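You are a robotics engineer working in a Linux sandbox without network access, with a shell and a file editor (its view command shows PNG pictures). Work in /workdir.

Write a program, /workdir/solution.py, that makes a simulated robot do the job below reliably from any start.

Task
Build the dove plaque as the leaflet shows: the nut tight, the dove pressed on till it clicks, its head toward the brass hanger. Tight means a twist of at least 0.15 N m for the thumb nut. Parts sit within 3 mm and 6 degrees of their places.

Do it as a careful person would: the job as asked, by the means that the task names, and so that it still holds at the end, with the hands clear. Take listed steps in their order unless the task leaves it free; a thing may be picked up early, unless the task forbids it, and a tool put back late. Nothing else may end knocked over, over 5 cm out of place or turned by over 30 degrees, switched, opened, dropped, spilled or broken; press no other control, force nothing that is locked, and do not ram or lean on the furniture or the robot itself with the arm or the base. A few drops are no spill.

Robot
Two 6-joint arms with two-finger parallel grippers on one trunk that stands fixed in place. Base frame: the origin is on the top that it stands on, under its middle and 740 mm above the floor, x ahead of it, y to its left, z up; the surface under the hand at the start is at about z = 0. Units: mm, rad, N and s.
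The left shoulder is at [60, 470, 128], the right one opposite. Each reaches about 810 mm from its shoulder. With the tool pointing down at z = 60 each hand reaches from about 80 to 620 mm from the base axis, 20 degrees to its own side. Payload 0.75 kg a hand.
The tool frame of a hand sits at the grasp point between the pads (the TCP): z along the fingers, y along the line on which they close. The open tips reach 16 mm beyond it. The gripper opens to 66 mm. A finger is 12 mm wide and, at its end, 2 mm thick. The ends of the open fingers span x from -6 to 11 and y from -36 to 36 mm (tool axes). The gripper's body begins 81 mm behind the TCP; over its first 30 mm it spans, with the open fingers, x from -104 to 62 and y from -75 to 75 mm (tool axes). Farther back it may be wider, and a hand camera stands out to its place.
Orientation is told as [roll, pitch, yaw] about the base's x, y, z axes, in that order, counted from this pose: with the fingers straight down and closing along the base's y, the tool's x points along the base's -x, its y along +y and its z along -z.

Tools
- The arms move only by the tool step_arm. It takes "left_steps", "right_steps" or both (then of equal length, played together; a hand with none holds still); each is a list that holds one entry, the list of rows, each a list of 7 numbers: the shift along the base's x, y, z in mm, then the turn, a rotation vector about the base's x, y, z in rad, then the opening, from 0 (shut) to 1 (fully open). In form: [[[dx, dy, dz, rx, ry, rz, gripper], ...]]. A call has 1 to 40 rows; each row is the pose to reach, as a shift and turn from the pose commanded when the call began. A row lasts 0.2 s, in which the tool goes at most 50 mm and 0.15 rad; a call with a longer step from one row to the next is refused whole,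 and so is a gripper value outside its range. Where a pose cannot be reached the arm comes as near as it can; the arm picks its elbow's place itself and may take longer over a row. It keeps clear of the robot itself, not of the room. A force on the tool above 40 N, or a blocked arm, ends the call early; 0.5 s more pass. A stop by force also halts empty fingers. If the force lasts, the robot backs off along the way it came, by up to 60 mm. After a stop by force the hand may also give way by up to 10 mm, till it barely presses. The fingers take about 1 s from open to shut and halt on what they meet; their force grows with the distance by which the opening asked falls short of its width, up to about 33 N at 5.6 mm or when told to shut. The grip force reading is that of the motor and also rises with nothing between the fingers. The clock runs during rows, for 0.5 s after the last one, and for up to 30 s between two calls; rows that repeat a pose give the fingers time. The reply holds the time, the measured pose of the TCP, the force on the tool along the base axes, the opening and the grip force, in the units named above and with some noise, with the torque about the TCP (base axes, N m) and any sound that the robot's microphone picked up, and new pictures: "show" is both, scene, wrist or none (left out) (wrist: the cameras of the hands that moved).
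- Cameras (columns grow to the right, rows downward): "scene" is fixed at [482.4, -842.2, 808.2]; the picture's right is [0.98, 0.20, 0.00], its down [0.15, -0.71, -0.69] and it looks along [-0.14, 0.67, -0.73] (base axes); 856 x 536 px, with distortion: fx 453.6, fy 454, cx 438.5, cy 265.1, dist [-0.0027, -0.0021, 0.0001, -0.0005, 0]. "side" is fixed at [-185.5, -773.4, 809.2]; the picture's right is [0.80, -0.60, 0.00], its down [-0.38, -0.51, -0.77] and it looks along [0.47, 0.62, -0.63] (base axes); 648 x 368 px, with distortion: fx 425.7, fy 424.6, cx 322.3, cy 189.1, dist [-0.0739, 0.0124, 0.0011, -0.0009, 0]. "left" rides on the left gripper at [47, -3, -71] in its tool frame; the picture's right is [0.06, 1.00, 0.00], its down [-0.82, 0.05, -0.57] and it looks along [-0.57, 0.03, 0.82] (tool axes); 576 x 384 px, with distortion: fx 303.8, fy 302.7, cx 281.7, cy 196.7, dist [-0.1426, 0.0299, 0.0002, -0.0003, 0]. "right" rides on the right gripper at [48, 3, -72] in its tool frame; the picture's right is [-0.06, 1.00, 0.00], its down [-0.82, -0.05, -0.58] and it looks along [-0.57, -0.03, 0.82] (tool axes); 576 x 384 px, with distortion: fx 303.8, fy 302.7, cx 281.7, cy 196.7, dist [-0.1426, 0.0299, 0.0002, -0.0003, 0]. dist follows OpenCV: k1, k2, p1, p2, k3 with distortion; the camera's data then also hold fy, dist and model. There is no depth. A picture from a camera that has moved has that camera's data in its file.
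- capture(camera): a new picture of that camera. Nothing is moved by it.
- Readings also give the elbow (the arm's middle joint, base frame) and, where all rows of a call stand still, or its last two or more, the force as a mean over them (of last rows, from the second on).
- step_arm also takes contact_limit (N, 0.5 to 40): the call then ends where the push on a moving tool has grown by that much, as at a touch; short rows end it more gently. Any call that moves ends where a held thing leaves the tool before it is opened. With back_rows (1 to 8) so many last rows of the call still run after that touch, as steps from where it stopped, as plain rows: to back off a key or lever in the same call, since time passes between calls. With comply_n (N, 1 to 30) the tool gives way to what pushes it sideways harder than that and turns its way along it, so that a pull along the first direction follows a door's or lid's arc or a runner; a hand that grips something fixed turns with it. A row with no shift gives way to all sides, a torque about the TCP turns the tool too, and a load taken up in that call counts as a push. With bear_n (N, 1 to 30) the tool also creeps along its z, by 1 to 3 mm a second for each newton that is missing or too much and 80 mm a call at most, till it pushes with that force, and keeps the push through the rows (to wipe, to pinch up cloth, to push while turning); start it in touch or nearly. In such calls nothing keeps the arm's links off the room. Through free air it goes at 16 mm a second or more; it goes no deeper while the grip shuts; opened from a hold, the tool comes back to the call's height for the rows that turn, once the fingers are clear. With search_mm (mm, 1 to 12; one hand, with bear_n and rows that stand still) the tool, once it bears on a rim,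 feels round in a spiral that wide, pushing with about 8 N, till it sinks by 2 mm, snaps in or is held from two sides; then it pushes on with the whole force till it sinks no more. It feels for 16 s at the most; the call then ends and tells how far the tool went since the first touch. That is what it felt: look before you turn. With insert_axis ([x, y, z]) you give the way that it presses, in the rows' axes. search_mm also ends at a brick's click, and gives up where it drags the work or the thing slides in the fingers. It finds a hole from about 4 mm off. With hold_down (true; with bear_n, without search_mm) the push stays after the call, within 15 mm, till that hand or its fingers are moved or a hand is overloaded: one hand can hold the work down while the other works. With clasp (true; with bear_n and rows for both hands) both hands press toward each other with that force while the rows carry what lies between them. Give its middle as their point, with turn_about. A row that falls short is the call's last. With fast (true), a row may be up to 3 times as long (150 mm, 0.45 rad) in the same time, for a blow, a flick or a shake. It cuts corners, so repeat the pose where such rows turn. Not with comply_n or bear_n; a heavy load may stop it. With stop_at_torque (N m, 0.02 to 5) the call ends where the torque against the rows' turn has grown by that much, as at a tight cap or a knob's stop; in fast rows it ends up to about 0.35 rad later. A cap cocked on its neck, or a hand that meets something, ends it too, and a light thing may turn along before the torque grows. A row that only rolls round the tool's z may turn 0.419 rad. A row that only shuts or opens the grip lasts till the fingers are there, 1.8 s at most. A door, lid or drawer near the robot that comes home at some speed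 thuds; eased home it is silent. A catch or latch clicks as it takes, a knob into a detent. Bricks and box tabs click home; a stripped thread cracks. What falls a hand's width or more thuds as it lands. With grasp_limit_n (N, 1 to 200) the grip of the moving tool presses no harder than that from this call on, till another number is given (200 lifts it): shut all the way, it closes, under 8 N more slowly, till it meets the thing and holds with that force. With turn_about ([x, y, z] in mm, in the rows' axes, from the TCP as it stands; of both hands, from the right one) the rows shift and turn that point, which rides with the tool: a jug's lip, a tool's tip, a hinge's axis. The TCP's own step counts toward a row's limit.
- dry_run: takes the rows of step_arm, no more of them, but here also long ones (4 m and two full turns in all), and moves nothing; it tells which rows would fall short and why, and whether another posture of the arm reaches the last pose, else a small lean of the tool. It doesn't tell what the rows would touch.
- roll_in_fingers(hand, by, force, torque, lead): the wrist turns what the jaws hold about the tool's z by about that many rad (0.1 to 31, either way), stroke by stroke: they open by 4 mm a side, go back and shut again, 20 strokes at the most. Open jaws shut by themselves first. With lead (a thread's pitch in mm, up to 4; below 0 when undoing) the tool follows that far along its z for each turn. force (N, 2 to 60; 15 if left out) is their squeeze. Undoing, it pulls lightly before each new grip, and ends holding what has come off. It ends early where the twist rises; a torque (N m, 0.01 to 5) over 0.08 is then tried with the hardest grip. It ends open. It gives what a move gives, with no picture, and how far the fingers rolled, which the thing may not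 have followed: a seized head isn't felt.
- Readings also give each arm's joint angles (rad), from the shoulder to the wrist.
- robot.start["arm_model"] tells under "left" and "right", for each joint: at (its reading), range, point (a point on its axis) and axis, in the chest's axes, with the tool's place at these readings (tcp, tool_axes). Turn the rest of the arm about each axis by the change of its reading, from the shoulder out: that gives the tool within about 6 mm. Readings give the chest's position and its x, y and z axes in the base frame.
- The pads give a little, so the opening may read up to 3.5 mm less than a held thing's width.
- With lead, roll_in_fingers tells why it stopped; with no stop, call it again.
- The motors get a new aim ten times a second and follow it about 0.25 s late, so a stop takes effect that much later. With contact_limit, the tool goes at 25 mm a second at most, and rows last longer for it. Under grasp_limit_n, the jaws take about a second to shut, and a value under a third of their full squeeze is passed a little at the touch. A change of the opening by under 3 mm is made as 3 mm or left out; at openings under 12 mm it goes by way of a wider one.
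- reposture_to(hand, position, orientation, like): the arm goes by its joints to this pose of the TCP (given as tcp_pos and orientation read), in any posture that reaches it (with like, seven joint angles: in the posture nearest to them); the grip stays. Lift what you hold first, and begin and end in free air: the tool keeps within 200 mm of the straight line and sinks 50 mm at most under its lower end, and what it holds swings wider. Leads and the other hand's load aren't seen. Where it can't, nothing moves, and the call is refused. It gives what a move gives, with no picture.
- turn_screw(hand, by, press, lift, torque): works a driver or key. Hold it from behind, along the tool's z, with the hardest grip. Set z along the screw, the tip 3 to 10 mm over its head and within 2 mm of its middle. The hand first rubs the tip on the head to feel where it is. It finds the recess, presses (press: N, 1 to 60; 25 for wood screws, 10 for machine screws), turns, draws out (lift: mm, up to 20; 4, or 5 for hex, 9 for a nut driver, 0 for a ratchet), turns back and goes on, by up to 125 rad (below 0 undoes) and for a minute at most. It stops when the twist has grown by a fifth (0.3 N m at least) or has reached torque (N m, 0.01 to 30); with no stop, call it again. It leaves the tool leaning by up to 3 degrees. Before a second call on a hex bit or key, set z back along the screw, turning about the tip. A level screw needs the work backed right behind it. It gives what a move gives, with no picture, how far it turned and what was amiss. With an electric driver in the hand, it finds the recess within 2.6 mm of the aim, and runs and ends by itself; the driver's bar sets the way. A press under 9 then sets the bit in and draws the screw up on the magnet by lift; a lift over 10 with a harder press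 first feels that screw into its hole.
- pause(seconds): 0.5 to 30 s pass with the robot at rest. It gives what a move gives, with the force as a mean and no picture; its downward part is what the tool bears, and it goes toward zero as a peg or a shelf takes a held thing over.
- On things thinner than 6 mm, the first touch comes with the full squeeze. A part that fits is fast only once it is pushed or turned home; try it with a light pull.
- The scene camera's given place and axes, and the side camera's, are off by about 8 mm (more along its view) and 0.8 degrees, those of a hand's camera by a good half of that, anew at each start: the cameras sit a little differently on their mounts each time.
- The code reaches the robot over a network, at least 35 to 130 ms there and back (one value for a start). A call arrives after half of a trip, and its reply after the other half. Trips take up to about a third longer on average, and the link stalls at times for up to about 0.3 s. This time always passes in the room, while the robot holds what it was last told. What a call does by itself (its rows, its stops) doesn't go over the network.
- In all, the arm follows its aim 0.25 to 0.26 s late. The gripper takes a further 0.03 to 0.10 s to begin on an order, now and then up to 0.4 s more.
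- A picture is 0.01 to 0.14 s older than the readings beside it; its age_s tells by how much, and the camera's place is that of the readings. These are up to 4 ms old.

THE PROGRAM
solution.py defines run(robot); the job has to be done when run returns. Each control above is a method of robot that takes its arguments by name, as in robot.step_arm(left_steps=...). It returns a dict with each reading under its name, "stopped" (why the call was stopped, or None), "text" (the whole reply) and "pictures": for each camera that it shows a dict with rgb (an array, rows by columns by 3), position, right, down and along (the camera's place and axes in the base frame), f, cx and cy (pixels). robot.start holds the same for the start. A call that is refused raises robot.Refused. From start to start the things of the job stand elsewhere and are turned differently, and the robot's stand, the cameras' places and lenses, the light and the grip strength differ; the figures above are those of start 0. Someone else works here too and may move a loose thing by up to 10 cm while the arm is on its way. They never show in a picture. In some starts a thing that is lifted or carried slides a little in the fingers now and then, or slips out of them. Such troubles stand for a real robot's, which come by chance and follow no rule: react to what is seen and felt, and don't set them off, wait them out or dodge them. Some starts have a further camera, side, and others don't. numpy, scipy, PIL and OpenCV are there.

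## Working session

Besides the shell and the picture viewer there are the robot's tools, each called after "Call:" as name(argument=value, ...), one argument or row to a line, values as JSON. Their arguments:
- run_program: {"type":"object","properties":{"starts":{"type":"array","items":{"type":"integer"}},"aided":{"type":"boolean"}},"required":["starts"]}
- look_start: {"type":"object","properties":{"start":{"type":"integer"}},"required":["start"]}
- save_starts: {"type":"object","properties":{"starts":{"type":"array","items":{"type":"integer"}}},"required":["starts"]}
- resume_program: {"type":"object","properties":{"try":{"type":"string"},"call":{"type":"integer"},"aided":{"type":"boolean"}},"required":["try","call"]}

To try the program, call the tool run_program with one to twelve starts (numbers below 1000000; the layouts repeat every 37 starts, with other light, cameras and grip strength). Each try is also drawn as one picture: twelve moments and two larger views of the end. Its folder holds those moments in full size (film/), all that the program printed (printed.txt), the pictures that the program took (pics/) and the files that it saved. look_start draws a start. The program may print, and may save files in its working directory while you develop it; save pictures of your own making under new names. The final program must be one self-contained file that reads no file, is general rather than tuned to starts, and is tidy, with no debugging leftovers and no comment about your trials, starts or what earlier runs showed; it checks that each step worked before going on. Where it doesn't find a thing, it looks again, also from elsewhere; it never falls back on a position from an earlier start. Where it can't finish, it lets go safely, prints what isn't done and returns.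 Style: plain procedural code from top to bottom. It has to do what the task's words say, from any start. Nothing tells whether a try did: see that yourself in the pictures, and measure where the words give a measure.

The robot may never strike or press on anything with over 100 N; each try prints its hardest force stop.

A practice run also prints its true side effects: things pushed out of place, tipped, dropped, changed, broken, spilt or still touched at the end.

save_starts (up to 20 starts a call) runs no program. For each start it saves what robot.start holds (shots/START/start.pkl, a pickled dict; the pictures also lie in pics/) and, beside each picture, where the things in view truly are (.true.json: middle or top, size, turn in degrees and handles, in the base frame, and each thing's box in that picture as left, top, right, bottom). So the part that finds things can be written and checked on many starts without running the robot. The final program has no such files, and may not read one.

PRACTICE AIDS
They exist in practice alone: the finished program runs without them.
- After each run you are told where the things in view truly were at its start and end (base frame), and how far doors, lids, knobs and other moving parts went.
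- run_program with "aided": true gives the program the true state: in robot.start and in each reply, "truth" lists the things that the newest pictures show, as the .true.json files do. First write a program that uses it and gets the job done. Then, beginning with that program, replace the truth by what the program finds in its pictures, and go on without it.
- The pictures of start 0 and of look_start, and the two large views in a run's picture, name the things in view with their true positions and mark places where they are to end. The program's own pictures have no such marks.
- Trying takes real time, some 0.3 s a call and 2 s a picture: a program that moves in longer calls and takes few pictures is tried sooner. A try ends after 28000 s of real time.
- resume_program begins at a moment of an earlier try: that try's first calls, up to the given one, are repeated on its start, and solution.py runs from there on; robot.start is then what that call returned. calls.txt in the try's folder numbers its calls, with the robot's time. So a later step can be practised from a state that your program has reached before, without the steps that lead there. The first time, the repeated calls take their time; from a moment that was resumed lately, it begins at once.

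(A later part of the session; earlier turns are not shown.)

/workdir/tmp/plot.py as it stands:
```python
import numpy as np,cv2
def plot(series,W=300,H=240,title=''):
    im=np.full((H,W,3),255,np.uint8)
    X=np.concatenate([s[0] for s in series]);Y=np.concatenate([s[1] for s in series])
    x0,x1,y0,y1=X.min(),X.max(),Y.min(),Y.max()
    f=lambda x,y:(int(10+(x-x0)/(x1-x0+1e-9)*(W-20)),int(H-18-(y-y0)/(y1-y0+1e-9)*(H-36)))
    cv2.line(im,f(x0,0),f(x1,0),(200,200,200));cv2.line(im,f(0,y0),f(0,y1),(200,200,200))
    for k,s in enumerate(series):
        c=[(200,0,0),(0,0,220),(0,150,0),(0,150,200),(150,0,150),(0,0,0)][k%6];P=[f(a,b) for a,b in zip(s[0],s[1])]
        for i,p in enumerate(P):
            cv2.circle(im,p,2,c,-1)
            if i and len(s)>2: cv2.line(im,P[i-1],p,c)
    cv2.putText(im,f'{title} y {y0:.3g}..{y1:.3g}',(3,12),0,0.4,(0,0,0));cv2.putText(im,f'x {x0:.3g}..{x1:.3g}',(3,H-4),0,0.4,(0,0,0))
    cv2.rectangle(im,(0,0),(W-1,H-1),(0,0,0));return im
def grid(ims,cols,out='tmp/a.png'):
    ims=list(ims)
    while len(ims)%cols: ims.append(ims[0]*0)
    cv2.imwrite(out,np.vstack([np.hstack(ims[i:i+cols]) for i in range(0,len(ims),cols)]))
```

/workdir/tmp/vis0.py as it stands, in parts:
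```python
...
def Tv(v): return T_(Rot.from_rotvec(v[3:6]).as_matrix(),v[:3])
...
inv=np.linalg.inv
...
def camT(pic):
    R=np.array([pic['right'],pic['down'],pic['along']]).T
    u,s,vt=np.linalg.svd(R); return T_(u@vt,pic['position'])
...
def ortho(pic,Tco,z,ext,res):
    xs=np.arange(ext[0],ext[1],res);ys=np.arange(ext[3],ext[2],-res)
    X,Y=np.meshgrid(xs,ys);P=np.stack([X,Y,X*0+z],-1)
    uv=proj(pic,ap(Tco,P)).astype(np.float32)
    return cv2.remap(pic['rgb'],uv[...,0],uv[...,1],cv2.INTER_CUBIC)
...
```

View /workdir/tmp/a.png

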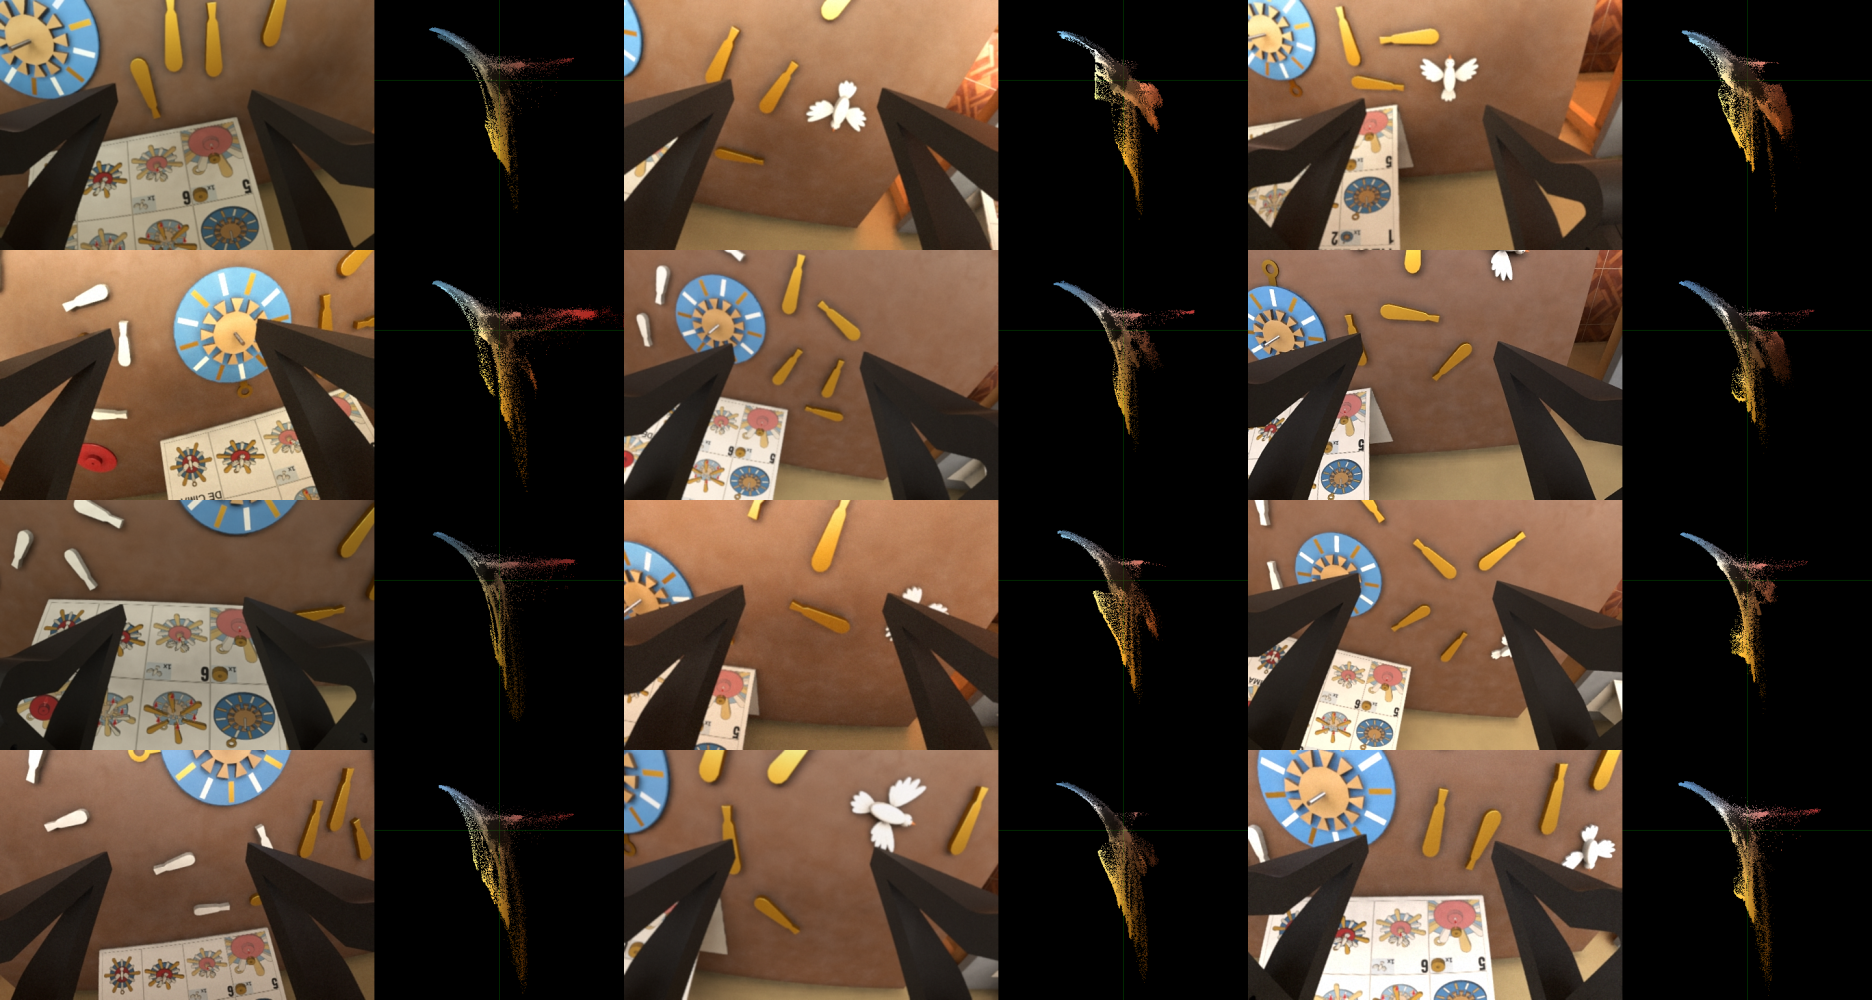

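```bash
cd /workdir; cat > tmp/d1.py <<'E'
import sys; sys.path.insert(0,'tmp')
from vis0 import *
from plot import *
L=pickle.load(open('runs/004_start27/log.pkl','rb'))
err={'right':(np.radians([1.0,-2.4,0]),[-5,8,0]),'left':(np.radians([-1.3,2.4,2.2]),[0,-4,5])}
ims=[]
def gridlines(im,ext,res,st=10):
    im=np.ascontiguousarray(im)
    for x in range(int(np.ceil(ext[0]/st))*st,int(ext[1]),st):
        for y in range(int(np.ceil(ext[2]/st))*st,int(ext[3]),st): cv2.circle(im,(int((x-ext[0])/res),int((ext[3]-y)/res)),2 if x and y else 3,(0,0,255) if x and y else (0,255,0),-1)
    return im
for i,z in [(22,6),(21,6),(23,6)]:
    tag,h,r,l=L[i];pic=r['pictures'][h];Tc=camT(pic);Tc[:3,:3]=Rot.from_rotvec(err[h][0]).as_matrix()@Tc[:3,:3];Tc[:3,3]+=err[h][1]
    ext=(-75,75,-75,75)
    ims.append(gridlines(ortho(pic,inv(Tc)@Tv(np.r_[446,464,0,0,0,np.radians(23)]),z,ext,0.25),ext,0.25)[...,::-1])
for i in (25,24,26):
    im=L[i][2]['pictures']['left']['rgb'][::-1,::-1,::-1][140:380,160:400];ims.append(cv2.resize(im,(600,600),interpolation=cv2.INTER_CUBIC))
grid(ims,3)
E
python3 tmp/d1.py
```

```text
(no output)
```

View /workdir/tmp/a.png

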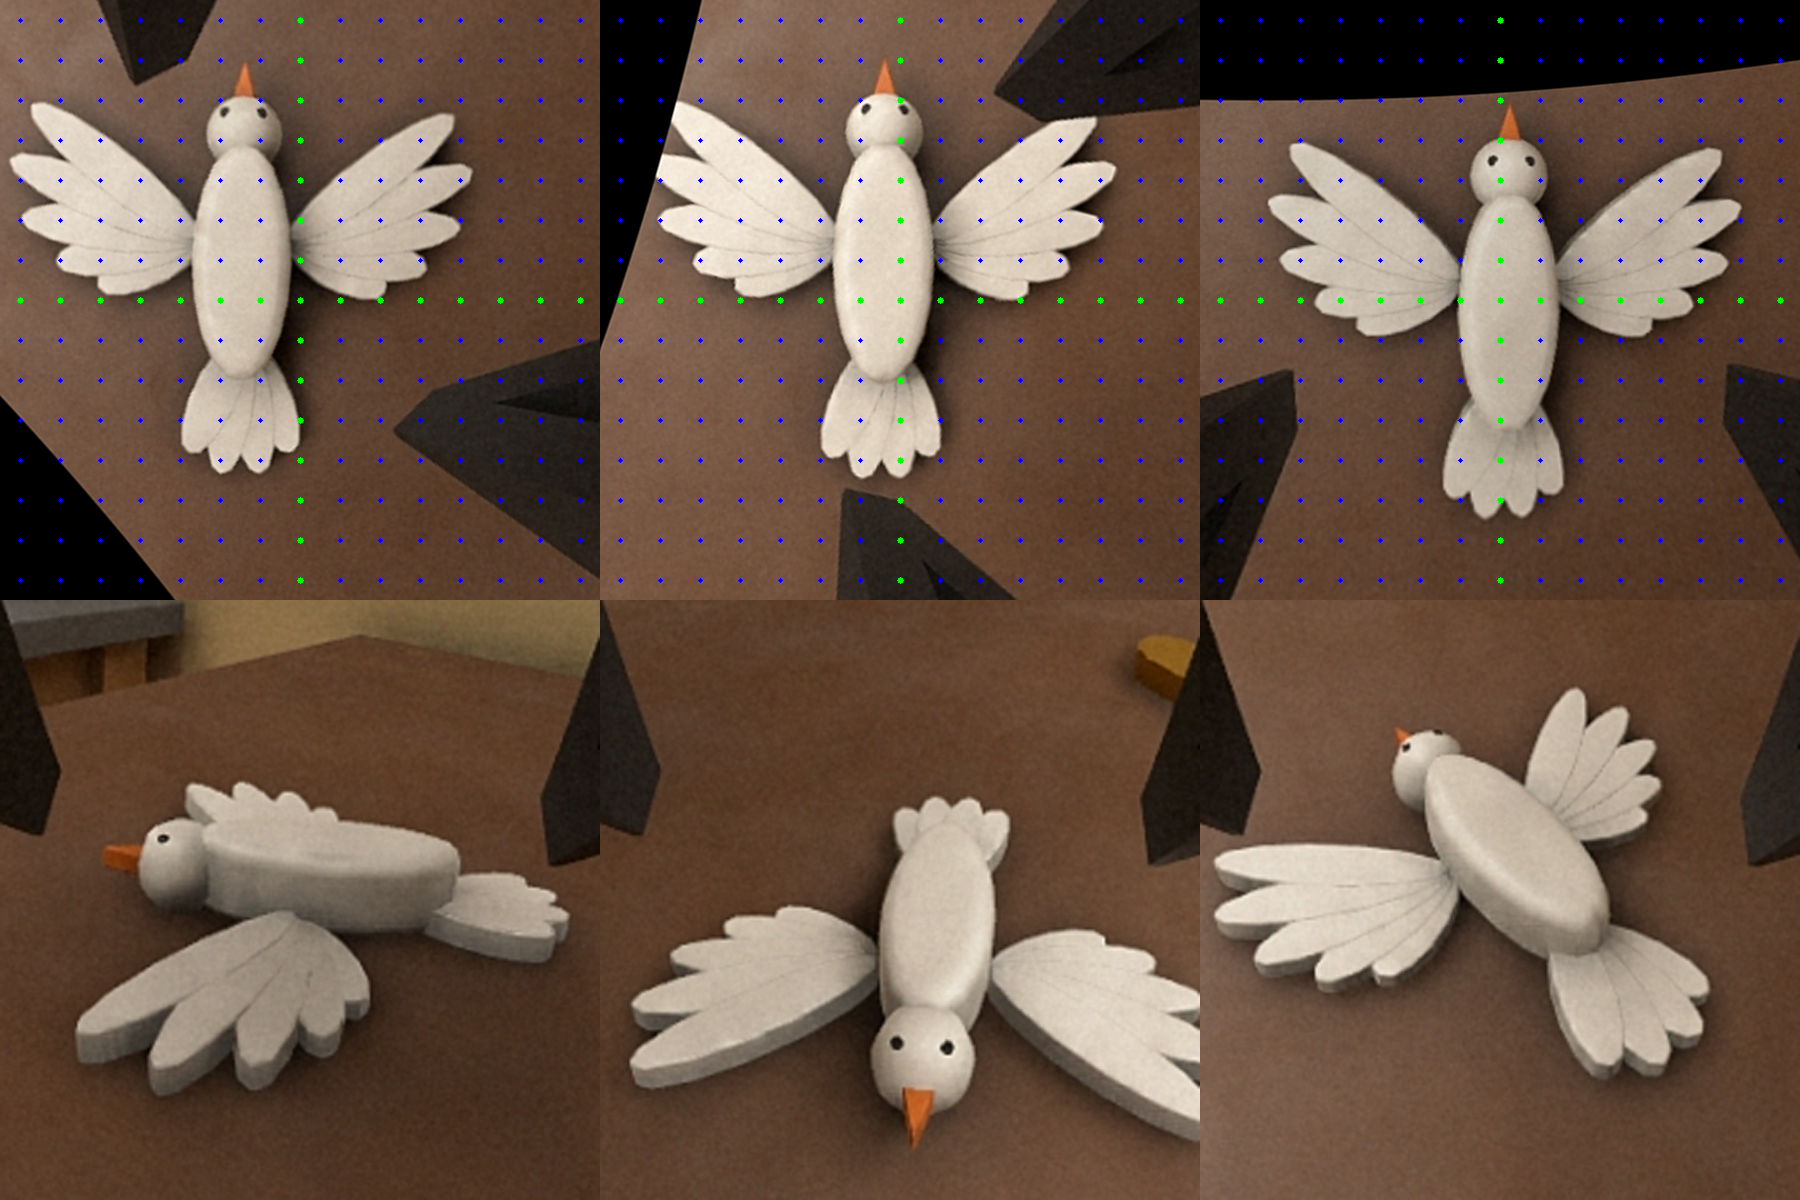

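```bash
cd /workdir; cat > tmp/d2.py <<'E'
import sys; sys.path.insert(0,'tmp')
from vis0 import *
L=pickle.load(open('runs/004_start27/log.pkl','rb'))
tag,h,r,l=L[22];pic=r['pictures'][h];Tc=camT(pic);Tc[:3,:3]=Rot.from_rotvec(np.radians([-1.3,2.4,2.2])).as_matrix()@Tc[:3,:3];Tc[:3,3]+=[0,-4,5]
ext=(-75,75,-75,75);res=0.125
im=ortho(pic,inv(Tc)@Tv(np.r_[446,464,0,0,0,np.radians(23)]),6,ext,res)
m=(im[...,2]>115).astype(np.uint8);m=cv2.morphologyEx(m,cv2.MORPH_CLOSE,np.ones((5,5)))
c=max(cv2.findContours(m,cv2.RETR_EXTERNAL,cv2.CHAIN_APPROX_NONE)[0],key=len)
def f(c): P=np.c_[c[:,0,0]*res-75,75-c[:,0,1]*res];return P
P=f(c);a=P[np.argmin(P[:,0])];b=P[np.argmax(P[:,0])];an=np.arctan2(*(b-a)[::-1]);print(a,b,np.degrees(an),np.linalg.norm(b-a))
mid=(a+b)/2
Q=(f(cv2.approxPolyDP(c,3,True))-mid)@np.array([[np.cos(an),-np.sin(an)],[np.sin(an),np.cos(an)]])
Q=np.c_[Q[:,1]+23.3,-Q[:,0]]*115/np.linalg.norm(b-a)
print(np.round(Q,1).tolist())
E
python3 tmp/d2.py
```

```text
[-72.75  35.25] [ -0.38 -35.  ] -44.14640123784868 100.8622978371998
[[42.6, 63.9], [40.1, 62.1], [39.0, 59.4], [37.7, 45.4], [30.7, 56.1], [26.9, 57.6], [25.7, 56.5], [24.8, 53.4], [25.7, 45.3], [27.3, 39.5], [26.7, 39.2], [20.5, 43.7], [17.7, 43.9], [16.4, 42.4], [16.1, 39.8], [17.9, 34.5], [21.1, 28.8], [20.6, 28.1], [17.1, 28.6], [15.4, 28.0], [14.5, 26.7], [14.7, 23.9], [17.7, 18.9], [20.2, 16.4], [18.1, 14.1], [18.4, 10.7], [21.8, 7.2], [27.0, 3.9], [34.0, 1.1], [39.5, 0.4], [41.7, 0.7], [42.1, 0.1], [32.4, -11.3], [29.1, -16.3], [25.9, -23.4], [21.1, -23.9], [13.5, -26.5], [6.8, -30.2], [2.6, -34.3], [2.5, -37.6], [4.3, -39.4], [7.1, -40.1], [4.1, -44.8], [4.2, -48.0], [7.1, -49.3], [11.7, -48.3], [12.1, -49.3], [11.0, -53.3], [12.5, -56.1], [15.5, -56.3], [20.4, -53.6], [20.9, -56.0], [22.4, -57.9], [24.3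, -58.3], [26.6, -57.5], [29.7, -54.4], [33.6, -48.5], [36.3, -40.7], [35.9, -39.5], [34.8, -39.8], [33.1, -38.4], [32.6, -36.3], [30.8, -36.3], [30.2, -35.3], [36.9, -34.4], [44.8, -31.5], [51.9, -26.7], [55.3, -23.3], [60.4, -19.7], [68.2, -12.6], [73.1, -5.6], [77.0, 2.6], [77.8, 9.7], [78.3, 10.2], [81.6, 9.6], [84.1, 10.3], [87.6, 13.1], [88.5, 15.8], [87.6, 19.8], [84.5, 23.4], [80.3, 25.3], [77.3, 25.3], [73.7, 24.2], [70.8, 22.0], [68.7, 19.0], [68.0, 14.9], [65.9, 14.7], [59.3, 12.2], [51.5, 7.2], [50.4, 7.6], [51.8, 15.3], [52.0, 27.6], [51.2, 38.3], [48.3, 54.0], [45.5, 61.4]]
```

```bash
cd /workdir; python3 - <<'E'
import re
s=open('tmp/d2.py').read()
s=s.replace("m=(im[...,2]>115)","m=(im[...,2]>np.linspace(135,95,1200)[None])").replace("a=P[np.argmin(P[:,0])];b=P[np.argmax(P[:,0])]","a=P[np.argmin(P[:,0])];b=np.array([472*.25-75,75-174*.25])")
s=s.replace("print(np.round(Q,1).tolist())","print(np.round(Q[Q[:,1]>-0.5],1).tolist());print(np.round(Q[Q[:,1]<-0.5],1).tolist())")
open('tmp/d2.py','w').write(s)
E
python3 tmp/d2.py
```

```text
[-72.62  35.25] [43.  31.5] -1.8575903703202563 115.68579482806003
[[37.1, 52.4], [35.5, 52.7], [32.8, 51.7], [23.1, 43.1], [24.2, 47.7], [24.7, 54.9], [23.5, 57.3], [22.5, 57.5], [19.5, 55.6], [15.6, 50.3], [13.1, 45.5], [12.5, 45.6], [11.2, 52.0], [9.5, 53.9], [8.4, 54.0], [6.1, 52.2], [3.5, 46.2], [2.7, 42.0], [2.0, 42.0], [1.0, 43.7], [-1.2, 45.0], [-2.2, 45.0], [-3.5, 44.0], [-5.1, 38.1], [-4.9, 34.8], [-7.6, 34.6], [-9.1, 33.0], [-9.6, 31.8], [-9.5, 28.3], [-8.0, 22.9], [-5.1, 17.0], [-2.0, 13.3], [-0.1, 12.1], [-0.2, 11.5], [-13.8, 9.7], [-18.4, 8.5], [-24.8, 5.8], [-28.2, 8.3], [-34.6, 11.1], [-41.5, 12.6], [-46.2, 12.4], [-48.2, 10.3], [-48.1, 8.3], [-46.7, 6.7], [-46.7, 6.0], [-51.2, 4.9], [-53.0, 2.9], [-52.1, 0.1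], [40.7, 0.1], [39.8, 3.6], [37.1, 7.0], [33.5, 8.6], [29.5, 8.6], [25.9, 6.7], [25.6, 5.9], [24.7, 5.8], [23.2, 7.0], [17.3, 9.3], [9.8, 10.6], [9.2, 11.5], [14.2, 15.2], [18.7, 19.8], [28.7, 32.3], [35.0, 42.5], [37.5, 48.9]]
[[-48.5, -1.9], [-48.6, -2.6], [-51.8, -4.6], [-52.6, -6.1], [-52.6, -7.4], [-50.9, -9.2], [-46.0, -10.4], [-47.1, -12.3], [-47.0, -15.0], [-44.9, -16.4], [-40.5, -16.4], [-34.5, -14.9], [-28.4, -11.6], [-27.8, -10.4], [-28.6, -10.1], [-29.2, -8.2], [-28.1, -6.6], [-29.1, -5.5], [-29.0, -4.1], [-24.0, -7.7], [-16.5, -10.5], [-13.4, -10.6], [-9.7, -11.6], [-5.8, -11.2], [-0.3, -12.0], [8.9, -12.0], [14.5, -10.3], [16.2, -10.4], [23.3, -7.5], [28.1, -3.1], [28.7, -3.1], [30.7, -5.5], [32.9, -6.5], [36.3, -6.8], [38.8, -5.5], [40.1, -3.6]]
```

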